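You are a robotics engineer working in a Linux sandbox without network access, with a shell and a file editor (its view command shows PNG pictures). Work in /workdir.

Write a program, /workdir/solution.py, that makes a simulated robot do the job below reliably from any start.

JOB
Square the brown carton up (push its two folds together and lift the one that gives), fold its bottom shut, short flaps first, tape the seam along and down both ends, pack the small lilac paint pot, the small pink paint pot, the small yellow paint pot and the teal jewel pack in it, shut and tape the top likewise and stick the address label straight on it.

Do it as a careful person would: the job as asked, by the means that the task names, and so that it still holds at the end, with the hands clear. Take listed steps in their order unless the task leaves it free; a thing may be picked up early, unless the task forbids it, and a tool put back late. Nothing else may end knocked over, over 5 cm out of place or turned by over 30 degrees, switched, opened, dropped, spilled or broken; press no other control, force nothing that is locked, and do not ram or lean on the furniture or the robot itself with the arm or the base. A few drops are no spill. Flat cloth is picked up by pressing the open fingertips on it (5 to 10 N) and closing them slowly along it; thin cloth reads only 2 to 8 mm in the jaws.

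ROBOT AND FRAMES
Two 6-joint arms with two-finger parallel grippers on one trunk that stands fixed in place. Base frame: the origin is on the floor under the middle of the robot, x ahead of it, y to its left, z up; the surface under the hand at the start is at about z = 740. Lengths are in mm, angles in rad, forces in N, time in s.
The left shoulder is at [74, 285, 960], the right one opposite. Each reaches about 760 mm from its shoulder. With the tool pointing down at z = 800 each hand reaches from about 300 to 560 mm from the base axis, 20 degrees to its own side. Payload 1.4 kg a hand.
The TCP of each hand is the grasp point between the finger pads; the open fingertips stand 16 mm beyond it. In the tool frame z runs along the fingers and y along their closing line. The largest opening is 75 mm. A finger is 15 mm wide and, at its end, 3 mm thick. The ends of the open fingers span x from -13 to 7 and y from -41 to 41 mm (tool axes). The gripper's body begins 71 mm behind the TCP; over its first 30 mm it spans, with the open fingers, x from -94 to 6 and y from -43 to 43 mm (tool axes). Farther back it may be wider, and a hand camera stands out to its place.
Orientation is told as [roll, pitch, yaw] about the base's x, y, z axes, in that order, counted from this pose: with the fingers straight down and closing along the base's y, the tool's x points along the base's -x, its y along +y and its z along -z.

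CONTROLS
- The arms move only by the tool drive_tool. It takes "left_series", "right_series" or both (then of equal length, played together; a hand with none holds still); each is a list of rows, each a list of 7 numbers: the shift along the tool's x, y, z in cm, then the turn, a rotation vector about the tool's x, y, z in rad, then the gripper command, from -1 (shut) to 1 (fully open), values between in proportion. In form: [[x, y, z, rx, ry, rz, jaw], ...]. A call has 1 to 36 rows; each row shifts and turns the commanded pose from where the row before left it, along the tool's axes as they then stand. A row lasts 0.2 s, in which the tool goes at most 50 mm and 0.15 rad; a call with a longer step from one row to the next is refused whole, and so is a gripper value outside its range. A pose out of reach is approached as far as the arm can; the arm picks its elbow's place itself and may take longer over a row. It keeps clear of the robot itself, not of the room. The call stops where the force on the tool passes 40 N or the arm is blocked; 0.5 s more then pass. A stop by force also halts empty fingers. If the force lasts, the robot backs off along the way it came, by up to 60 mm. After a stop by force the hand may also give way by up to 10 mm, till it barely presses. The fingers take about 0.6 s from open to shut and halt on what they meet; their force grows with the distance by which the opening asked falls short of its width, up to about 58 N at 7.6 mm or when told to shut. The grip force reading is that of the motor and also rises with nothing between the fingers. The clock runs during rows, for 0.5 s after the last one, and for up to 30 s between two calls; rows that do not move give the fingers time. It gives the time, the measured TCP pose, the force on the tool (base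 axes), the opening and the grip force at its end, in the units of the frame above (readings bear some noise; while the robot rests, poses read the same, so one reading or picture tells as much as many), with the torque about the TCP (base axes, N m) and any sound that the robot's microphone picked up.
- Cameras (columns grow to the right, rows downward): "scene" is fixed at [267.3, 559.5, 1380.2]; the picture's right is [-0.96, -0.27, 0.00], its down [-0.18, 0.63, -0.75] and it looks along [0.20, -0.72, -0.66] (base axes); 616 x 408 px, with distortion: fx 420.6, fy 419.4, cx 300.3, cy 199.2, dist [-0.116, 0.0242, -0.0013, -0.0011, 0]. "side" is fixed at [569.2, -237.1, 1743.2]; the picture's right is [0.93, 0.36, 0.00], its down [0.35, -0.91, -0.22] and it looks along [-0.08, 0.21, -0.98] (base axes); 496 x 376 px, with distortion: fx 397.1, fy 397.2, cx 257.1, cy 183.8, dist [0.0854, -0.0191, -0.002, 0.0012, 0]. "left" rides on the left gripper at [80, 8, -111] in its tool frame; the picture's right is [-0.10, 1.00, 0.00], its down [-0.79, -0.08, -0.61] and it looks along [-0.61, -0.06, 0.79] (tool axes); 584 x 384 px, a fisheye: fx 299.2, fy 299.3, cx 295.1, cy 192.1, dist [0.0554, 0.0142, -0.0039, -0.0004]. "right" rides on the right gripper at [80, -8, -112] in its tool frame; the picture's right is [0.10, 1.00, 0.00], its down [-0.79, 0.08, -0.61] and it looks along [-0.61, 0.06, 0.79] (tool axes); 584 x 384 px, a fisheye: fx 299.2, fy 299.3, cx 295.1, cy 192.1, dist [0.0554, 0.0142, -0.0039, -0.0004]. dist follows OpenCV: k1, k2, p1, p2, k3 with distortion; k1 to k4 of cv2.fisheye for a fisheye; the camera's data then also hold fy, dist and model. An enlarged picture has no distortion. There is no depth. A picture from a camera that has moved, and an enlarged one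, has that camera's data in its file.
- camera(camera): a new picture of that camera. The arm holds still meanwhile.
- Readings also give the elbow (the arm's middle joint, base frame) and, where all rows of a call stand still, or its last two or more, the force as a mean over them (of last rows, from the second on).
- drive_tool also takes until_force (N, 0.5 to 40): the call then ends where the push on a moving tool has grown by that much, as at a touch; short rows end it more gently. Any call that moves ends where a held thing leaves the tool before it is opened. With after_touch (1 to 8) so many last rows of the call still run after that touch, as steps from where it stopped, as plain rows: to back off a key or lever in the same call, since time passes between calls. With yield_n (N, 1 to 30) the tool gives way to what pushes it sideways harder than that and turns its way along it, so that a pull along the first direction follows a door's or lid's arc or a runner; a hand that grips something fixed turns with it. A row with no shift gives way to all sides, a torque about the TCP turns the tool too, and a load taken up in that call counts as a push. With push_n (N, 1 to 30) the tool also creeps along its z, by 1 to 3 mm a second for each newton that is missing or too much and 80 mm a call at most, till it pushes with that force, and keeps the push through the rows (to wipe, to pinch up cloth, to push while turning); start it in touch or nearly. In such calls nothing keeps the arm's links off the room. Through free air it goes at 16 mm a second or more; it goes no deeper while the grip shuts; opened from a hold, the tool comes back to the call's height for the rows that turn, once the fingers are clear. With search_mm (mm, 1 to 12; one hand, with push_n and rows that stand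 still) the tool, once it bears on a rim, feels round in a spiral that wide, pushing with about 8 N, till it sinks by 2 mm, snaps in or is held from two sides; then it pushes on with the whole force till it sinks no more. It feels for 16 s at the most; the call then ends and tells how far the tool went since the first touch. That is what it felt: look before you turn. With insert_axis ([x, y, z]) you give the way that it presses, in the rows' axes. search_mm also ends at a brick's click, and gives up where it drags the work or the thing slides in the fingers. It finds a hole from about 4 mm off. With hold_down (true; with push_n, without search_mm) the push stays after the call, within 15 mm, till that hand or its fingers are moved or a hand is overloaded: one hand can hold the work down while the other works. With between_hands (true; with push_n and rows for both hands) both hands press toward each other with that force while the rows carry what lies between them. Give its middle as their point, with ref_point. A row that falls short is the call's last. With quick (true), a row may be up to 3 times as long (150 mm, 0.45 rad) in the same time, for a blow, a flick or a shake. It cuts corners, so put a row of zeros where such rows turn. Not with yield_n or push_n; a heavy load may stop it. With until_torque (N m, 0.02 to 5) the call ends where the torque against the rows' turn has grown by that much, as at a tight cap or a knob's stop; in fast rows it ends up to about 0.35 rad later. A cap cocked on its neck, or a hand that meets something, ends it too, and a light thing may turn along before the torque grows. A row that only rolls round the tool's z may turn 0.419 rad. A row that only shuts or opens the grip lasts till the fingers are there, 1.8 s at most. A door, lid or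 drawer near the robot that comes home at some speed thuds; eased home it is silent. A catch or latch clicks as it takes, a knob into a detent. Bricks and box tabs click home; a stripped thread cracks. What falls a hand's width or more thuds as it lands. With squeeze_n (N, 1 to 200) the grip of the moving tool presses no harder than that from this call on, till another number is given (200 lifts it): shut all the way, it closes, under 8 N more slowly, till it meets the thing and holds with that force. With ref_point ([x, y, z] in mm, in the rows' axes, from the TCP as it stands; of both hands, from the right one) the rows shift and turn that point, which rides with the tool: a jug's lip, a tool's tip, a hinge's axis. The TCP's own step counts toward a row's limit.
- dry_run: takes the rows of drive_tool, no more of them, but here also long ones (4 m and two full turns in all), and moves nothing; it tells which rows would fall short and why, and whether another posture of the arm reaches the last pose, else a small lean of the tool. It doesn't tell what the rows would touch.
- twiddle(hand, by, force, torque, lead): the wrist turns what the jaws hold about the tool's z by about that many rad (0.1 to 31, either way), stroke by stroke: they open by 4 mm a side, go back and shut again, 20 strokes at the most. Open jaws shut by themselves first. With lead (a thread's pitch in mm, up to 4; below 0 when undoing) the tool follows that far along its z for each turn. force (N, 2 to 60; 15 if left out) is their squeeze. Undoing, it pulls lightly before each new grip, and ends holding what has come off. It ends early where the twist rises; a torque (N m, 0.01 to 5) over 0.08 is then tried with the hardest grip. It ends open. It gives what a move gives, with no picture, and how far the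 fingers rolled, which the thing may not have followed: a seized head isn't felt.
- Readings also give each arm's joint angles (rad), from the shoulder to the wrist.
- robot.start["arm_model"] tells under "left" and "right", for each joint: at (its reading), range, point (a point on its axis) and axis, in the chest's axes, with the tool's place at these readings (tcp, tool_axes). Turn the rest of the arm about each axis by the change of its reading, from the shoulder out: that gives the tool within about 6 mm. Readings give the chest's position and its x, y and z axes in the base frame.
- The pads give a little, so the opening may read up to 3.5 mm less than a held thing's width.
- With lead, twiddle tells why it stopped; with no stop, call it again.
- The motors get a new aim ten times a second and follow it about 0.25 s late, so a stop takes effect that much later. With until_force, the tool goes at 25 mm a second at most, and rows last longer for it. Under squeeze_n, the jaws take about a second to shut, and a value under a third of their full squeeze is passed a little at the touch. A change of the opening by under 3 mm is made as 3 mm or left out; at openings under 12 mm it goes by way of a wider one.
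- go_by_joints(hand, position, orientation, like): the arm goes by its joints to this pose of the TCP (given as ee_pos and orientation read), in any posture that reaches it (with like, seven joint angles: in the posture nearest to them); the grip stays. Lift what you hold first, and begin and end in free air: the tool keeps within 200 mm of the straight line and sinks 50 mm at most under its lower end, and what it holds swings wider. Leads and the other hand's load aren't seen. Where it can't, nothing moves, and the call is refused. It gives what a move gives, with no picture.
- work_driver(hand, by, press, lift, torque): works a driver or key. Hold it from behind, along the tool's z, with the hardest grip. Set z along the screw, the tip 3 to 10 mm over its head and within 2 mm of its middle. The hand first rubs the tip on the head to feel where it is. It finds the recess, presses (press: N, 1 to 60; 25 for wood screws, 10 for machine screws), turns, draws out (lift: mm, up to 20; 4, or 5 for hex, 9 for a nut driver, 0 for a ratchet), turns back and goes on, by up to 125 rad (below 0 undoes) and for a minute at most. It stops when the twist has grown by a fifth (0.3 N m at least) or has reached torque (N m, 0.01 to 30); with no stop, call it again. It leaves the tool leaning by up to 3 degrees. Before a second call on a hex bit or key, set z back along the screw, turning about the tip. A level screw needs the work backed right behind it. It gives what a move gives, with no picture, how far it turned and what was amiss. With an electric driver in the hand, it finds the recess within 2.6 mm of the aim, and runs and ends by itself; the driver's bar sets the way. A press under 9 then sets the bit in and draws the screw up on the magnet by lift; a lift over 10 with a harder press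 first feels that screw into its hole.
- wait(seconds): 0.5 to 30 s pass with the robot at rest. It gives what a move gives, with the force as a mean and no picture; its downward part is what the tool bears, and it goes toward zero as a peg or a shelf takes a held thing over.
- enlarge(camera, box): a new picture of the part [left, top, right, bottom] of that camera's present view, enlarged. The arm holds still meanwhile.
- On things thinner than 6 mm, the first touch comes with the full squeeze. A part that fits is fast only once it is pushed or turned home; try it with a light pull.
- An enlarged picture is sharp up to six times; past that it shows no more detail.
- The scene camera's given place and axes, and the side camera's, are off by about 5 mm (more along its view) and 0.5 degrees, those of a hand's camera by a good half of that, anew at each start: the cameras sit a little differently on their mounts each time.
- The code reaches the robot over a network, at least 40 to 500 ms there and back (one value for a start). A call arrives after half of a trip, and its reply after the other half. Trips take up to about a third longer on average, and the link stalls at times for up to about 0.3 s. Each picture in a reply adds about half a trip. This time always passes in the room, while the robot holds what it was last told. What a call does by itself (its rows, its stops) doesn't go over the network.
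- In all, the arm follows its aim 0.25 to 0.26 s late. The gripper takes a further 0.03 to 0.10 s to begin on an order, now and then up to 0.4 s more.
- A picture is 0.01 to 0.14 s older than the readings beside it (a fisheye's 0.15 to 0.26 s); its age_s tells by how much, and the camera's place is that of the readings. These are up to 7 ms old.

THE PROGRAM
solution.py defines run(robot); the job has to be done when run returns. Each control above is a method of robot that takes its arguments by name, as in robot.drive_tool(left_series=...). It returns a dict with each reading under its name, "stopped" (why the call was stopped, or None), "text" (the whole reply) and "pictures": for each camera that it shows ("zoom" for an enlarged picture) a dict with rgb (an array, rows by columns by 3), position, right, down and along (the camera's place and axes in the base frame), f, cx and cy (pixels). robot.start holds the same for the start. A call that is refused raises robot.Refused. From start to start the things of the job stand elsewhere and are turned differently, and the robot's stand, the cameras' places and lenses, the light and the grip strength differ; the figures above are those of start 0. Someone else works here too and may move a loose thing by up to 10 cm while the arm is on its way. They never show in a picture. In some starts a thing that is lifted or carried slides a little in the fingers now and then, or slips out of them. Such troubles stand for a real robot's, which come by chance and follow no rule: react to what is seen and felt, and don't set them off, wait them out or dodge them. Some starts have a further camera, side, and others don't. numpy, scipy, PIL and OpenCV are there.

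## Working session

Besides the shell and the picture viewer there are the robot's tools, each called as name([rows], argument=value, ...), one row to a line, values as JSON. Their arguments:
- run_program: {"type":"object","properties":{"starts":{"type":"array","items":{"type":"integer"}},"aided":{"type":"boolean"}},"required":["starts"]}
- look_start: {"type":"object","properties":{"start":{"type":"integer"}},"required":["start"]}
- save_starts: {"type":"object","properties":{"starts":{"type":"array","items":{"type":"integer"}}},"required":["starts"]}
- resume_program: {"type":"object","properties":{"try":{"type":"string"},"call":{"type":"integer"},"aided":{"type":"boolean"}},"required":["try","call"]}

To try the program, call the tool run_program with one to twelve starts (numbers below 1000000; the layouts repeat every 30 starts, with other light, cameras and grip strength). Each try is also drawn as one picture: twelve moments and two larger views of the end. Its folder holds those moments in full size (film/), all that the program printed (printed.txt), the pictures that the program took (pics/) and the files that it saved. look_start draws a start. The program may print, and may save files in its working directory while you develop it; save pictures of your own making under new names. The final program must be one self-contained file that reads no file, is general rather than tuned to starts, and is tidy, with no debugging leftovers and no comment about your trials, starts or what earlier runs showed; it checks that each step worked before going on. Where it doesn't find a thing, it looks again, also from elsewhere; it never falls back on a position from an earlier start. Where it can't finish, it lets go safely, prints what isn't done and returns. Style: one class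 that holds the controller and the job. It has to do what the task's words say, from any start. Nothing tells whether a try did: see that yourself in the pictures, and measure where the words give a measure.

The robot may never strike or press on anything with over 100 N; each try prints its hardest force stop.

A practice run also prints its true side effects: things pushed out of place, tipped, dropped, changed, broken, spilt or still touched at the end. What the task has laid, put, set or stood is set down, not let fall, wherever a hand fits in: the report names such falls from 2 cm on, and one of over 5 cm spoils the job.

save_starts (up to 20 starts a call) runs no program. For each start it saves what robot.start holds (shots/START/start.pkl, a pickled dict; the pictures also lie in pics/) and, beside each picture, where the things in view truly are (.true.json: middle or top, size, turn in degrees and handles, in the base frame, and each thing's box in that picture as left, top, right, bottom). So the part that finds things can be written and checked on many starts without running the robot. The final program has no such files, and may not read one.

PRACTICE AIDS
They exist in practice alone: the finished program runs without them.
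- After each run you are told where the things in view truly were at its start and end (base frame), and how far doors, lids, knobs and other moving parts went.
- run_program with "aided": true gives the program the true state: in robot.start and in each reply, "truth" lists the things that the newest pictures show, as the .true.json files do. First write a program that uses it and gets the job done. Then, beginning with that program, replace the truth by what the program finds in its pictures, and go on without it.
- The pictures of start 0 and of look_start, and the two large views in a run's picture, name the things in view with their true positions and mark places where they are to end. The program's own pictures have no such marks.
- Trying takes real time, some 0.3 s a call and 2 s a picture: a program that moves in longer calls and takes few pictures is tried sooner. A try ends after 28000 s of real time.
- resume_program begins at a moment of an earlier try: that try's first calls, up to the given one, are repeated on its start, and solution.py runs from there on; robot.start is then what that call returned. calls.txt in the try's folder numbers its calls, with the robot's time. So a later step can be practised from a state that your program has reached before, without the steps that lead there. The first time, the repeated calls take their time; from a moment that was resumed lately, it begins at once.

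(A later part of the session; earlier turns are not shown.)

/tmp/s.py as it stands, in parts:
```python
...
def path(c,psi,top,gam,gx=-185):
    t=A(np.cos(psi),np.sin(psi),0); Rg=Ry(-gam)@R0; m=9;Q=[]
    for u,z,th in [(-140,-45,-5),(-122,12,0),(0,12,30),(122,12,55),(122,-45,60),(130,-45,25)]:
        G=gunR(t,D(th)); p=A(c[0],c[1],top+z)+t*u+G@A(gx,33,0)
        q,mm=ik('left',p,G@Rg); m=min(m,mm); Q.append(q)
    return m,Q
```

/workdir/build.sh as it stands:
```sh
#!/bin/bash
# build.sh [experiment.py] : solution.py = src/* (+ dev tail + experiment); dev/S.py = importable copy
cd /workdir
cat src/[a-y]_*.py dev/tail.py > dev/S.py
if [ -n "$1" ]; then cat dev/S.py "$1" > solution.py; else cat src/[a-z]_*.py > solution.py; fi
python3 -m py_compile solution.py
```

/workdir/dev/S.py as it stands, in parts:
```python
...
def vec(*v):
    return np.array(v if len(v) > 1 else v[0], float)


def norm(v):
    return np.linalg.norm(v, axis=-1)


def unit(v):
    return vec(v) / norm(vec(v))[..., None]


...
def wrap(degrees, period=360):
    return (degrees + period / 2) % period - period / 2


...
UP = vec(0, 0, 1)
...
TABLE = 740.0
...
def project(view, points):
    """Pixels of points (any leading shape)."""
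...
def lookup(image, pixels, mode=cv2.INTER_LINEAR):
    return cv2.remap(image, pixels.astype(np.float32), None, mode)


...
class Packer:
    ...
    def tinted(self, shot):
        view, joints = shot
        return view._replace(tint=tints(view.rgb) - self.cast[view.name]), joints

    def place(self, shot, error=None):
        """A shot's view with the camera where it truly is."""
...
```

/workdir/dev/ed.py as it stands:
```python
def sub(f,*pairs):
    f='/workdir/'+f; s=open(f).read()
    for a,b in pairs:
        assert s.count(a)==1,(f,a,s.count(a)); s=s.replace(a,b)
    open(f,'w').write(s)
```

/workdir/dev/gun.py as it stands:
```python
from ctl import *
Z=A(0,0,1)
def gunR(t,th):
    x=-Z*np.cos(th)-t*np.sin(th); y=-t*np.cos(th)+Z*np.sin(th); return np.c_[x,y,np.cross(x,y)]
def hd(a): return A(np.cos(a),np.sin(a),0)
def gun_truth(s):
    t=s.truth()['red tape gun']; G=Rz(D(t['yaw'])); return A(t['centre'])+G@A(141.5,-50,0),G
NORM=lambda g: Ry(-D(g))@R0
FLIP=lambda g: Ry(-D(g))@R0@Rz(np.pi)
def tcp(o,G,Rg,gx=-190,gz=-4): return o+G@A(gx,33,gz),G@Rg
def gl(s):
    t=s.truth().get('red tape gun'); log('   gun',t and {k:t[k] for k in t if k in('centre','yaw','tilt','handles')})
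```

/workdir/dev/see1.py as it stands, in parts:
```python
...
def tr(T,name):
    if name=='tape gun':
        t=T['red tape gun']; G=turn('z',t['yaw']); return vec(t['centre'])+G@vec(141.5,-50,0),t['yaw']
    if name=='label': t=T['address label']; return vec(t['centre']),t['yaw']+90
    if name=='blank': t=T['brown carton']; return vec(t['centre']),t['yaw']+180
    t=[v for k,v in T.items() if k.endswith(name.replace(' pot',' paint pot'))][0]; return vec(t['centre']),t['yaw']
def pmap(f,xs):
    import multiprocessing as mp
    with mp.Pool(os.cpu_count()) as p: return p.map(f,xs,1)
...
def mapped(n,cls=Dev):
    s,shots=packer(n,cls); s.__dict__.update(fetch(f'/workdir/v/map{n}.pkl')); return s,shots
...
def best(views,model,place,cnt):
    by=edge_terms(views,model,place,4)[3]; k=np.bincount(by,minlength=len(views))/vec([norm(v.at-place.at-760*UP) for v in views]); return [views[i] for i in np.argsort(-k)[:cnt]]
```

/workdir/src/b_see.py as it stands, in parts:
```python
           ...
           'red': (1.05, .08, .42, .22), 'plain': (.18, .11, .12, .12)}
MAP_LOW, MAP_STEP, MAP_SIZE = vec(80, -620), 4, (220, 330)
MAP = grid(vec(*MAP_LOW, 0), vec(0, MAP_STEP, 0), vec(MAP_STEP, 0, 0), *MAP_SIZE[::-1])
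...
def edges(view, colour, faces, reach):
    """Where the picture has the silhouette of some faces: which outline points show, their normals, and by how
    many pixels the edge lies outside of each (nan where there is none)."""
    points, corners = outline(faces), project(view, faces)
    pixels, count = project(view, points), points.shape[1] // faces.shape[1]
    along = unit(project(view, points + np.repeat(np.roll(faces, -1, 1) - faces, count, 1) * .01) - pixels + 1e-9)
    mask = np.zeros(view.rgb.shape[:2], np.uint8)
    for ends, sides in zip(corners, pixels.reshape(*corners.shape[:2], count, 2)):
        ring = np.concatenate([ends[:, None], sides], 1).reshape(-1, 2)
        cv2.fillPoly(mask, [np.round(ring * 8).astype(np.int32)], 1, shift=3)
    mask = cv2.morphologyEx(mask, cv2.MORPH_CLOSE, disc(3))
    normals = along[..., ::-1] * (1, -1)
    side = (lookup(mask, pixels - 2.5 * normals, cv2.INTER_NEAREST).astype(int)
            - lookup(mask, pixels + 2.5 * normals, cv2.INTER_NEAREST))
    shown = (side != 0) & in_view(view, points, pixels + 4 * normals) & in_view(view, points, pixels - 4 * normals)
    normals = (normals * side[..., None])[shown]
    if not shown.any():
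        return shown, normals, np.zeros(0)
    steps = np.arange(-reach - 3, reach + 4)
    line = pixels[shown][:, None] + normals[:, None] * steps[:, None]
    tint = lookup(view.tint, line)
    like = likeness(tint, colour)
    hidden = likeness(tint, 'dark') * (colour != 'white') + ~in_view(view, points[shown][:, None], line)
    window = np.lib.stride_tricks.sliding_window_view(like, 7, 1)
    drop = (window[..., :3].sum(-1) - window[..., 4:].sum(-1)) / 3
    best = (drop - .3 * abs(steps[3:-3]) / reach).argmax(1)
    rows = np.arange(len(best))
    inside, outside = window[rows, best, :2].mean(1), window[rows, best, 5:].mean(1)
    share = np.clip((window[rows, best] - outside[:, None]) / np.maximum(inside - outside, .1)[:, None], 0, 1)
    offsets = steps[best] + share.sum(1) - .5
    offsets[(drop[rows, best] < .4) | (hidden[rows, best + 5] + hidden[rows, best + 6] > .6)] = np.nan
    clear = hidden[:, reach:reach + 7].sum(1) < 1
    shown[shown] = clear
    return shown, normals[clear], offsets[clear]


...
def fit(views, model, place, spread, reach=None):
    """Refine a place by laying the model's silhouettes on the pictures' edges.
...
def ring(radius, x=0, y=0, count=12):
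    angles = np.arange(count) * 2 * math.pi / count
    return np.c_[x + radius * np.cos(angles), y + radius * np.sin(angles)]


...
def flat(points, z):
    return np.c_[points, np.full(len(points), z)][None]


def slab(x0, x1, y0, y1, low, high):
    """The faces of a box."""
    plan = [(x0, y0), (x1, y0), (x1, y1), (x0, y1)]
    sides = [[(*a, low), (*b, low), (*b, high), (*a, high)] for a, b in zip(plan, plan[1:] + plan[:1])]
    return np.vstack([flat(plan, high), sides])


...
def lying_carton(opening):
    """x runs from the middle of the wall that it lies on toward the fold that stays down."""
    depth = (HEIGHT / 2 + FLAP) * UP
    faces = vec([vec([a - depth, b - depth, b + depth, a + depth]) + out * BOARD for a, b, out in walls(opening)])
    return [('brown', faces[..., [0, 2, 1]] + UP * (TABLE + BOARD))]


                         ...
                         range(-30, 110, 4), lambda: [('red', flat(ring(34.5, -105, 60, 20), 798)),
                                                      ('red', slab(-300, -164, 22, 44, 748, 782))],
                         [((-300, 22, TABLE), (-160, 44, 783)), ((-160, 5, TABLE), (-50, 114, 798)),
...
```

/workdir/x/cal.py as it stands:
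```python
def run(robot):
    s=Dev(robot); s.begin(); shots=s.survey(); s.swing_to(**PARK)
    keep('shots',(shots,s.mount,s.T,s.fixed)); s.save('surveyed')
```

View /workdir/v/a.png

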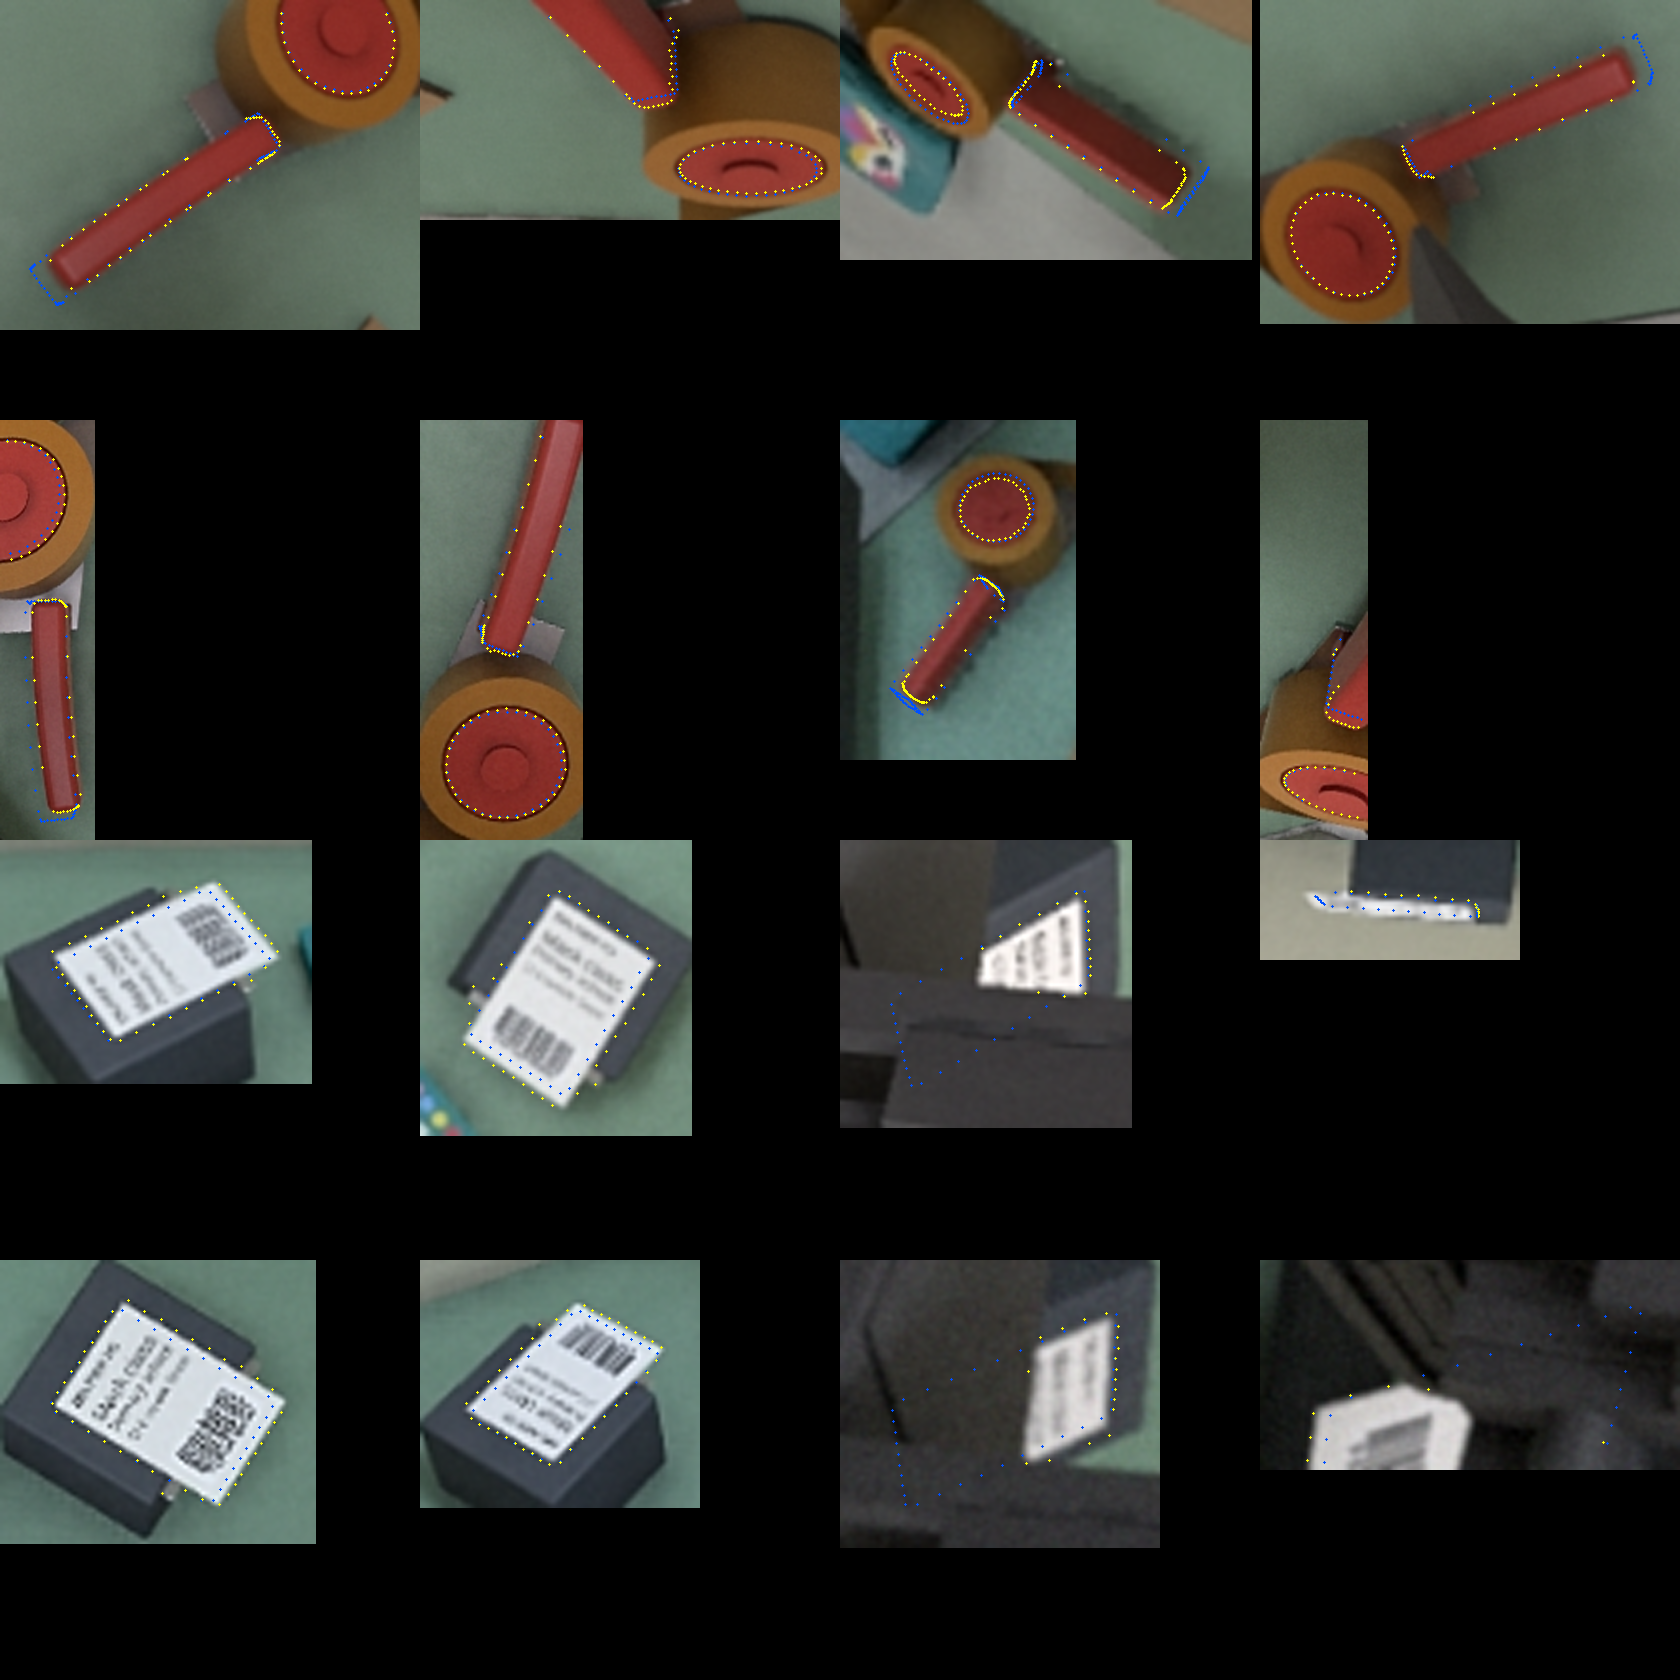

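```bash
cd /workdir; python3 - <<'E'
import sys; sys.path.insert(0,'dev')
from ed import sub
sub('src/b_see.py',
("""    along = unit(project(view, points + np.repeat(np.roll(faces, -1, 1) - faces, count, 1) * .01) - pixels + 1e-9)
""","""    along = (project(view, points + np.repeat(np.roll(faces, -1, 1) - faces, count, 1) * .01) - pixels) * 100 / count
    spaced = np.diff((np.cumsum(norm(along), 1) / 4).astype(int), axis=1, prepend=0) > 0
"""),
("normals = along[..., ::-1] * (1, -1)","normals = unit(along + 1e-9)[..., ::-1] * (1, -1)"),
("shown = (side != 0) & in_view","shown = spaced & (side != 0) & in_view"),
("""    inside, outside = window[rows, best, :2].mean(1), window[rows, best, 5:].mean(1)
    share = np.clip((window[rows, best] - outside[:, None]) / np.maximum(inside - outside, .1)[:, None], 0, 1)
    offsets = steps[best] + share.sum(1) - .5
""","""    rgb = lookup(view.rgb, line)[rows[:, None], best[:, None] + np.arange(7)].astype(float)
    change = (np.diff(rgb, axis=1) * (rgb[:, 5:] - rgb[:, :2]).mean(1, keepdims=True)).sum(-1).clip(0) ** 2 + 1e-6
    offsets = steps[best] + change @ (np.arange(6) + .5) / change.sum(1)
"""),
("MAP_LOW, MAP_STEP, MAP_SIZE = vec(80, -620), 4, (220, 330)","MAP_LOW, MAP_STEP, MAP_SIZE = vec(80, -620), 4, (250, 330)"),
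("slab(-300, -164, 22, 44, 748, 782)","slab(-293, -164, 22, 44, 750, 782)"))
E
./build.sh x/cal.py; cat > dev/t.py <<'E'
from see1 import *
M={'tape gun':(lambda r,z,x0,x1,y,w,lo,hi:[('red',flat(ring(r,-105,60,20),z)),('red',slab(x0,x1,y-w,y+w,lo,hi))],(34.5,798,-293,-164,33,11,750,782)),
 'label':(lambda a,b,z:[('white',flat([(-a,-b),(a,-b),(a,b),(-a,b)],z))],(57,38,815)),'lilac pot':(lambda r,z:[('lilac',flat(ring(r,count=20),z))],(15.8,778)),'yellow pot':(lambda r,z:[('yellow',flat(ring(r,count=20),z))],(15.8,778)),
 'jewel pack':(lambda a,b,z:[('teal',slab(-a,a,-b,b,TABLE,z))],(35,22.5,766)),
 'blank':(lambda o,d,z:[('brown',lying_carton(o)[0][1]*vec(1,d/126.5,1)+z*UP)],(2,126.5,0)),
 'card':(lambda w,x,z,z0:[('white',vec([[(0,-w,z0),(x,-w,z),(x,w,z),(0,w,z0)]]))],(210,175,981,741))}
def job(n):
    s,shots=mapped(n); views=[s.place(s.tinted(x)) for x in shots]; o={}
    for k,(m,sh) in M.items():
        if k not in s.places: continue
        p=s.places[k]._replace(shape=sh); sp=(3,3)
        if k=='tape gun': p=p._replace(yaw=tr(s.T,k)[1]+wrap(s.places['blank'].yaw-tr(s.T,'blank')[1])); sp=(3,.01)
        q=fit(views,m,p,sp+(4,)*len(sh),12 if k=='card' else 5); o[k]=np.r_[q.shape,q.match*10]
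    return o
R=pmap(job,[0,3,4,5,6,8,9,13,24])
for k in M: a=vec([r[k] for r in R if k in r]); print(k,np.median(a,0),a.std(0))
E
cd v; export OMP_NUM_THREADS=1 OPENBLAS_NUM_THREADS=1; python3 ../dev/t.py
```

```text
tape gun [  36.9  797.1 -293.1 -164.5   33.6   10.   752.1  786.2    9.1] [0.4 0.9 0.6 0.8 0.9 0.4 2.1 0.9 0.2]
label [ 58.3  38.6 815.8   4.9] [0.4 0.4 0.5 1.2]
lilac pot [ 16.2 779.    8.6] [0.8 0.7 0.5]
yellow pot [ 15.9 778.5   8.9] [0.2 0.8 0.7]
jewel pack [ 35.1  22.5 765.4   7. ] [0.2 0.2 0.9 0.5]
blank [  2.  126.4   1.2   9.1] [0.2 0.2 0.2 0.2]
card [212.7 167.3 982.7 747.    3.9] [1.6 3.7 2.  0.6 0.4]
```

```bash
cd /workdir; ls runs/025_start24 | head -20; cat dev/box.py; cut -c1-170 runs/025_start24/log.txt | tail -32
```

```text
calls.txt
film
film.png
log.txt
pics
printed.txt
solution.py
st_46.pkl
st_58.pkl
from gun import *
import itertools
TIP=A(0,0,16)
def boxT(s):
    t=s.truth().get('brown carton inside')
    return (A(t['top']),t['yaw']) if t else None
def bl(s,*a):
    T=s.truth(); o=''
    for n,t in sorted(T.items(),key=lambda x:x[0].split()[::-1]):
        if 'now' in t and abs(t['now'])>1.5 and not(n.endswith('wall') and abs(t['now']-90)<3): o+=' '+''.join(w[0] for w in n.split()[2:]).rstrip('f')+'=%d'%t['now']
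    t=T.get('brown carton inside'); c=T.get('brown carton')
    log(f'#{s.n}',*a,'T:',o,t and (t['top'],t['yaw']),c and c.get('tilt'))
def marg(h,poses): return min(ik(h,p[0],p[1])[1] for p in poses)
def scan(h,fn,*ranges,top=6):
    out=sorted(((round(marg(h,fn(*a)),2),a) for a in itertools.product(*ranges)),reverse=True)
    return out[:top]
def dirR(az,tilt,roll=0): return Rz(D(az))@Ry(-D(tilt))@R0@Rz(D(roll))
class Flap:
    """hinge point o, inward unit e, hand orientation R (or fn of angle), tool contact c"""
    def __init__(f,h,o,e,R,r=63,c=A(-3,0,16),off=2): f.h,f.o,f.e,f.R,f.r,f.c,f.off=h,o,e,R,r,c,off
    def tip(f,a,F=0,d=0,r=None):
        R=f.R(a) if callable(f.R) else f.R; a=D(a); u=f.e*np.sin(a)+Z*np.cos(a); n=f.e*np.cos(a)-Z*np.sin(a)
        return f.o+u*(r or f.r)-n*(f.off+d)-R@f.c,R,0,n*F
    def where(f,s):
        p,R=s.meas(f.h); v=p+R@f.c-f.o; a=np.arctan2(v@f.e,v[2]); n=f.e*np.cos(a)-Z*np.sin(a)
        return A(np.degrees(a),np.hypot(v@f.e,v[2]),v@np.cross(Z,f.e),-s.F(f.h)@n)
def fold(s,fl,a,end,F=2,n=30,da=6,fmax=16,every=2):
    for i in range(n):
        s.move(**{f.h:f.tip(a+da,F) for f in fl},step=10)
        w=[f.where(s) for f in fl]
        if i%every==0: bl(s,F,*w)
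        b=np.mean([x[0] for x in w]); F=round(float(np.clip(F+(a+da-b)*.25,0,fmax)),1); a=b
        if a>end or F>=fmax: break
    return a,F
CORN=A([(-4,-2.5,16),(-4,2.5,16),(7,-2.5,16),(7,2.5,16)])
def support(R,n):
    d=CORN@(R.T@n); w=np.exp((d-d.max())/1.); return R@(w@CORN/w.sum())
def touch(P,R,n,F=0,d=0): return P-n*d-support(R,n),R,0,n*F
class Flap:
    def __init__(f,h,o,e,R,r=60): f.h,f.o,f.e,f.R,f.r=h,o,e,R,r
    def un(f,a): a=D(a); return f.e*np.sin(a)+Z*np.cos(a),f.e*np.cos(a)-Z*np.sin(a)
    def tip(f,a,F=0,d=0,r=None):
        u,n=f.un(a); return touch(f.o+u*(r or f.r),f.R(a) if callable(f.R) else f.R,n,F,d+2)
    def where(f,s):
        p,R=s.meas(f.h); a=45
        for _ in range(3):
            n=f.un(a)[1]; v=p+support(R,n)+2*n-f.o; a=np.degrees(np.arctan2(v@f.e,v[2]))
        return A(a,np.hypot(v@f.e,v[2]),v@np.cross(Z,f.e),-s.F(f.h)@n)
def lack(s,h):
    """force at the tip that would bring the hand from where it is to its goal"""
    q=ik(h,*s.meas(h))[0]; e=ik(h,*s.goal[h])[0]-q; J=jac(h,q); J=J[:3]+np.cross(J[3:].T,s.meas(h)[1]@TIP/1000).T
    w=1/(FRIC*KP)
    return np.linalg.lstsq(J.T*w[:,None],KP*e*w,rcond=None)[0]
def fold(s,fl,angs,F0,gain=.7,cap=18,every=1,rad=0):
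    X={f.h:np.zeros(2) for f in fl}; S={f.h:0 for f in fl}
    for i,a in enumerate(angs):
        W={}
        for f in fl:
            u,n=f.un(a); W[f.h]=(*f.tip(a)[:3],n*min(cap,F0(a)+X[f.h][0])+u*(X[f.h][1]-rad*min(a/15,1))+np.cross(u,n)*S[f.h])
        s.move(**W,step=10); o=[]
        for f in fl:
            u,n=f.un(a); d=lack(s,f.h); X[f.h]=np.clip(X[f.h]+gain*A(d@n,d@u),-8,8); S[f.h]=np.clip(S[f.h]+gain*d@np.cross(u,n),-3,3); o+=[f.where(s),X[f.h]]
        if i%every==0: bl(s,a,*o)
def trial(opts):
    f='/workdir/dev/counter'; n=int(open(f).read()) if os.path.exists(f) else 0
    if 'mock' not in os.getcwd(): open(f,'w').write(str(n+1))
    log('trial',opts[n%len(opts)]); return opts[n%len(opts)]
   T:  bb=0 fb=0 lb=0 rb=0 bt=0 ft=0 rt=0 bw=45 lw=135 rw=135 | ton [415, 35, 742] yaw -72 tilt 0
   T:  bb=0 fb=0 lb=0 rb=0 bt=0 ft=0 rt=0 bw=76 lw=103 rw=103 | ton [414, 34, 742] yaw -73 tilt 0
   T:  bb=0 fb=0 lb=0 rb=0 bt=0 ft=0 rt=0 bw=93 lw=87 rw=87 | ton [414, 34, 742] yaw -73 tilt 0
   T:  bb=0 fb=0 lb=0 rb=0 bt=0 ft=0 rt=0 bw=98 rw=81 | ton [414, 34, 742] yaw -73 tilt 0
   T:  bb=0 fb=0 lb=0 rb=0 bt=0 ft=0 rt=0 bw=98 rw=81 | ton [414, 34, 742] yaw -73 tilt 0
== saved  at call 46
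   T:  bb=0 fb=0 lb=0 rb=0 bt=0 lt=0 rt=0 bw=57 lw=122 rw=122 | ton [418, 22, 742] yaw -76 tilt 0
   T:  bb=0 fb=0 lb=0 rb=0 bt=0 ft=0 rt=0 bw=45 lw=135 rw=135 | ton [413, 33, 742] yaw -77 tilt 0
#51 r at [410.1  29.5 860.6] err [3.3 0.9 9.4] rot [ 0.7 -1.1 -0.1] F [-1.9 -3.4  4.7] w 45.2 0.1
#52 r at [410.3  30.1 860.6] err [3.5 1.5 9.4] rot [ 0.7 -1.1 -0.2] F [-1.4 -2.8  5.1] w 45.2 0.0
#53 r at [410.4  30.9 860.6] err [3.6 2.3 9.4] rot [ 0.7 -1.  -0.2] F [-1.  -2.4  5.1] w 45.2 0.1
   T:  bb=0 fb=0 lb=0 rb=0 bt=0 ft=0 rt=0 bw=76 lw=103 rw=103 | ton [414, 35, 742] yaw -76 tilt 0
   T:  bb=0 fb=0 lb=0 rb=0 bt=0 ft=0 rt=0 bw=92 lw=87 rw=87 | ton [414, 35, 742] yaw -76 tilt 0
   T:  bb=0 fb=0 lb=0 rb=0 bt=0 ft=0 rt=0 bw=93 rw=86 | ton [414, 35, 742] yaw -76 tilt 0
   T:  bb=0 lb=0 rb=0 bt=0 ft=0 rt=0 bw=93 lw=86 rw=86 | ton [414, 35, 742] yaw -76 tilt 0
== saved  at call 58
```

```bash
cd /workdir; for r in runs/025_start24 runs/026_start24 $(ls -d runs/030_start24 runs/032_start24); do echo "## $r"; sed -n '/^def run/,$p' $r/solution.py | cut -c1-260; done; tail -22 runs/030_start24/log.txt | cut -c1-150
```

```text
## runs/025_start24
def run(robot):
    s=Ctl(robot); s.load('024_start24',41); Y=Rz(D(18)); o=A(409,34,740); s.verbose=False
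    P=lambda x,y,z: o+Y@A(x,y,z)
    C=lambda a: P(0,-110-150*np.cos(D(a)),150*np.sin(D(a)))
    RC=Y@Ry(D(-15))@Rx(D(25))@R0
    K=lambda a,dy=0,dz=0: C(a)+Y@A(0,20+dy,-9+dz)-RC@A(0,0,16)
    def release():
        s.move(right=[(K(c,-3,-2),RC) for c in range(125,94,-5)],step=10); s.angles()
        s.move(right=[(K(90,0,5),RC),(K(90,-30,5),RC)],step=5); s.angles()
        s.move(right=[(K(90,-60,5),RC),(K(90,-110,5),RC)],step=5); s.angles(); s.call('wait',seconds=20); s.angles()
    def again():
        a=s.truth()['brown carton back wall']['now']; a=180-a
        s.move(left=[(P(0,160,80),Y@Rx(D(-52))@R0),(P(0,135,9),None),(P(0,120,9),None)],right=[(K(a,-20,5),RC),(K(a,0,0),RC)])
        s.move(right=[(K(b,8,-10),RC) for b in (80,90,100,108)],step=10); s.angles()
        s.move(left=[(P(0,190,60),None),(P(-100,330,200),R0)])
    s.move(right=[(K(c,0,-12),RC) for c in (115,120,125,128)],step=10); s.angles(); release(); s.save()
    again(); s.move(right=[(K(c,0,-12),RC) for c in (115,120,125,128)],step=10); s.angles()
    for _ in range(3): s.call('wait',seconds=30); s.report(['right'])
    release(); s.cam('scene'); s.save()
## runs/026_start24
def run(robot):
    s=Ctl(robot); s.load('025_start24',58); Y=Rz(D(14)); o=A(414,35,740); s.verbose=False
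    P=lambda x,y,z: o+Y@A(x,y,z)
    RL=Y@Rx(D(-42))@Ry(D(-20))@R0; RR=Y@Rx(D(42))@Ry(D(-20))@R0
    def pinch(x,z,gap,f,**k):
        s.move(left=(P(x,110+gap,z)-RL@A(0,0,16),RL,0,Y@A(0,-f,0)),right=(P(x,-112-gap,z)-RR@A(0,0,16),RR,0,Y@A(0,f,0)),**k); s.report(H); s.angles()
    pinch(-35,150,50,0,joint=True); pinch(-35,28,25,0); pinch(-35,28,3,0,step=8); pinch(-35,28,3,5)
    for z in (60,100,140,160,172):
        pinch(-35,z,3,5,step=12)
        if z in(100,172): s.cam('scene')
    pinch(-35,158,3,5,step=5); pinch(-35,158,3,0);  pinch(-35,160,30,0); s.cam('scene'); s.cam('side'); s.angles(); s.save()
    for n,t in s.truth().items():
        if 'carton' in n: log(n,{k:v for k,v in t.items() if k in('centre','top','size','yaw','tilt','pivot','handles')})
## runs/030_start24
def run(robot):
    s=Ctl(robot); s.load('028_start24',95); Y=Rz(D(10)); o=A(426,32,913); s.verbose=False
    ey=Y[:,1]
    tl=lambda a: np.interp(a,[90,130],[50,15])
    L=Flap('left',o+ey*111.8,-ey,lambda a: dirR(-80,tl(a)),r=60,c=A(-3,0,16)); R=Flap('right',o-ey*111.8,ey,lambda a: dirR(100,tl(a)),r=60,c=A(-3,0,16))
    def go(a,F): s.move(left=L.tip(a,F),right=R.tip(a,F),step=10); bl(s,a,L.where(s),R.where(s))
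    def out():
        s.move(left=[L.tip(a) for a in (130,110,90,70,50,30)],right=[R.tip(a) for a in (130,110,90,70,50,30)],step=10); bl(s,'out')
    for a in (105,115,125,135,145,155): go(a,5)
    s.cam('scene'); s.save(); out(); s.call('wait',seconds=20); bl(s)
    s.move(left=[L.tip(a,4) for a in (70,90,110,130,150)],right=[R.tip(a,4) for a in (70,90,110,130,150)],step=10); go(155,5)
    for _ in range(4): s.call('wait',seconds=30); bl(s)
    out(); s.call('wait',seconds=20); bl(s); s.call('wait',seconds=30); bl(s); s.cam('scene'); s.save()
## runs/032_start24
def run(robot):
    s=Ctl(robot); s.load('030_start24',102); Y=Rz(D(10)); o=A(426,32,913); s.verbose=False
    ey=Y[:,1]
    tl=lambda a: np.interp(a,[90,130],[50,15])
    L=Flap('left',o+ey*111.8,-ey,lambda a: dirR(-80,tl(a)),r=60,c=A(-3,0,16)); R=Flap('right',o-ey*111.8,ey,lambda a: dirR(100,tl(a)),r=60,c=A(-3,0,16))
    s.move(left=[L.tip(a) for a in (130,110,90,70,50)],right=[R.tip(a) for a in (130,110,90,70,50)],step=15); bl(s,'out'); s.report(H)
    s.move(left=(o+Y@A(0,150,120),dirR(-80,55)),right=(o+Y@A(0,-150,120),dirR(100,50)))
    c,yaw=boxT(s); Y=Rz(D(yaw+90)); o=A(c[0],c[1],917); ex,ey=Y[:,0],Y[:,1]
    L=Flap('left',o+ex*77-ey*8,-ex,dirR(yaw,55),off=6); R=Flap('right',o-ex*77,ex,dirR(yaw+90,50),c=A(-8,0,16))
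    s.move(left=(o+Y@A(105,100,130),dirR(yaw,55)),right=(o+Y@A(-105,-100,130),dirR(40,50)),joint=True)
    s.move(left=(L.tip(0,d=25)[0]+Z*50,L.R),right=(R.tip(0,d=25)[0]+Z*50,R.R),joint=True); bl(s); s.save()
    s.move(left=L.tip(0,d=25),right=R.tip(0,d=25)); s.move(left=L.tip(0),right=R.tip(0),step=10); bl(s)
    a,F=fold(s,[L,R],0,45,F=3); s.cam('scene'); s.save()
    for i in range(10):
        L.o=L.o+ey*5; R.o=R.o-ey*5
        a,F=fold(s,[L,R],a,86,F,n=1)
        if a>86: break
    s.cam('scene'); s.cam('side'); s.save()
#96 105 [107.9  61.1  -4.5   1.7] [104.1  61.6   1.2   0.9] T:  bb=0 fb=0 lb=123 rb=112 lt=0 rt=0 bw=91 lw=88 rw=88 ([426.0, 35.0, 911.0], -80.0) 90 
#97 115 [119.3  61.2  -6.    0.6] [115.8  61.6   3.9   0.6] T:  bb=0 fb=0 lb=133 rb=124 lt=0 rt=0 bw=91 lw=88 rw=88 ([426.0, 35.0, 911.0], -80.0) 90 
#98 125 [129.2  60.2  -6.8   0.4] [126.6  61.7   5.1  -0.4] T:  bb=0 fb=0 lb=143 rb=136 lt=0 rt=0 bw=91 lw=88 rw=88 ([426.0, 35.0, 911.0], -80.0) 90 
#99 135 [140.4  59.8  -6.3  -0.2] [137.8  60.3   5.1   0. ] T:  bb=0 fb=0 lb=154 rb=148 lt=0 rt=0 bw=91 lw=88 rw=88 ([426.0, 35.0, 911.0], -80.0) 90 
#100 145 [155.4  62.5  -7.7   6.7] [153.7  62.3   7.7   6.7] T:  fb=0 lb=168 rb=164 ft=0 lt=0 rt=0 bw=91 lw=88 rw=88 ([426.0, 35.0, 911.0], -80.0) 90 
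#101 155 [155.6  62.4  -7.    9.2] [153.7  62.1   7.    9.4] T:  fb=0 lb=167 rb=163 ft=0 lt=0 rt=0 bw=91 lw=88 rw=88 ([426.0, 35.0, 911.0], -80.0) 90 
== saved  at call 102
#103 out T:  bb=0 fb=0 lb=93 rb=90 lt=0 rt=0 bw=91 lw=88 rw=88 ([430.0, 35.0, 911.0], -78.0) 90 
#104 T:  bb=0 fb=0 lb=93 rb=90 lt=0 rt=0 bw=91 lw=88 rw=88 ([430.0, 35.0, 911.0], -78.0) 90 
#106 155 [154.7  62.1  -7.    9.1] [153.7  60.7   4.7  10. ] T:  fb=0 lb=167 rb=163 ft=0 lt=0 rt=0 bw=90 lw=89 rw=89 ([430.0, 35.0, 911.0], -79.0) 90 
#107 T:  fb=0 lb=166 rb=163 ft=0 lt=0 rt=0 bw=90 lw=89 rw=89 ([432.0, 35.0, 911.0], -79.0) 90 
#108 T:  fb=0 lb=166 rb=163 ft=0 lt=0 rt=0 bw=89 lw=90 rw=90 ([432.0, 34.0, 911.0], -79.0) 90 
#109 T:  fb=0 lb=166 rb=163 ft=0 lt=0 rt=0 bw=89 lw=90 rw=90 ([432.0, 34.0, 911.0], -79.0) 90 
#110 T:  fb=0 lb=166 rb=162 ft=0 lt=0 rt=0 bw=89 lw=90 rw=90 ([432.0, 34.0, 911.0], -79.0) 90 
#111 out T:  bb=0 fb=0 lb=142 rb=137 lt=0 rt=0 bw=89 lw=90 rw=90 ([435.0, 37.0, 911.0], -78.0) 90 
#112 T:  bb=0 fb=0 lb=142 rb=137 lt=0 rt=0 bw=89 lw=90 rw=90 ([435.0, 37.0, 911.0], -78.0) 90 
#113 T:  bb=0 fb=0 lb=142 rb=137 lt=0 rt=0 bw=89 lw=90 rw=90 ([435.0, 37.0, 911.0], -78.0) 90 
== saved  at call 114
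```

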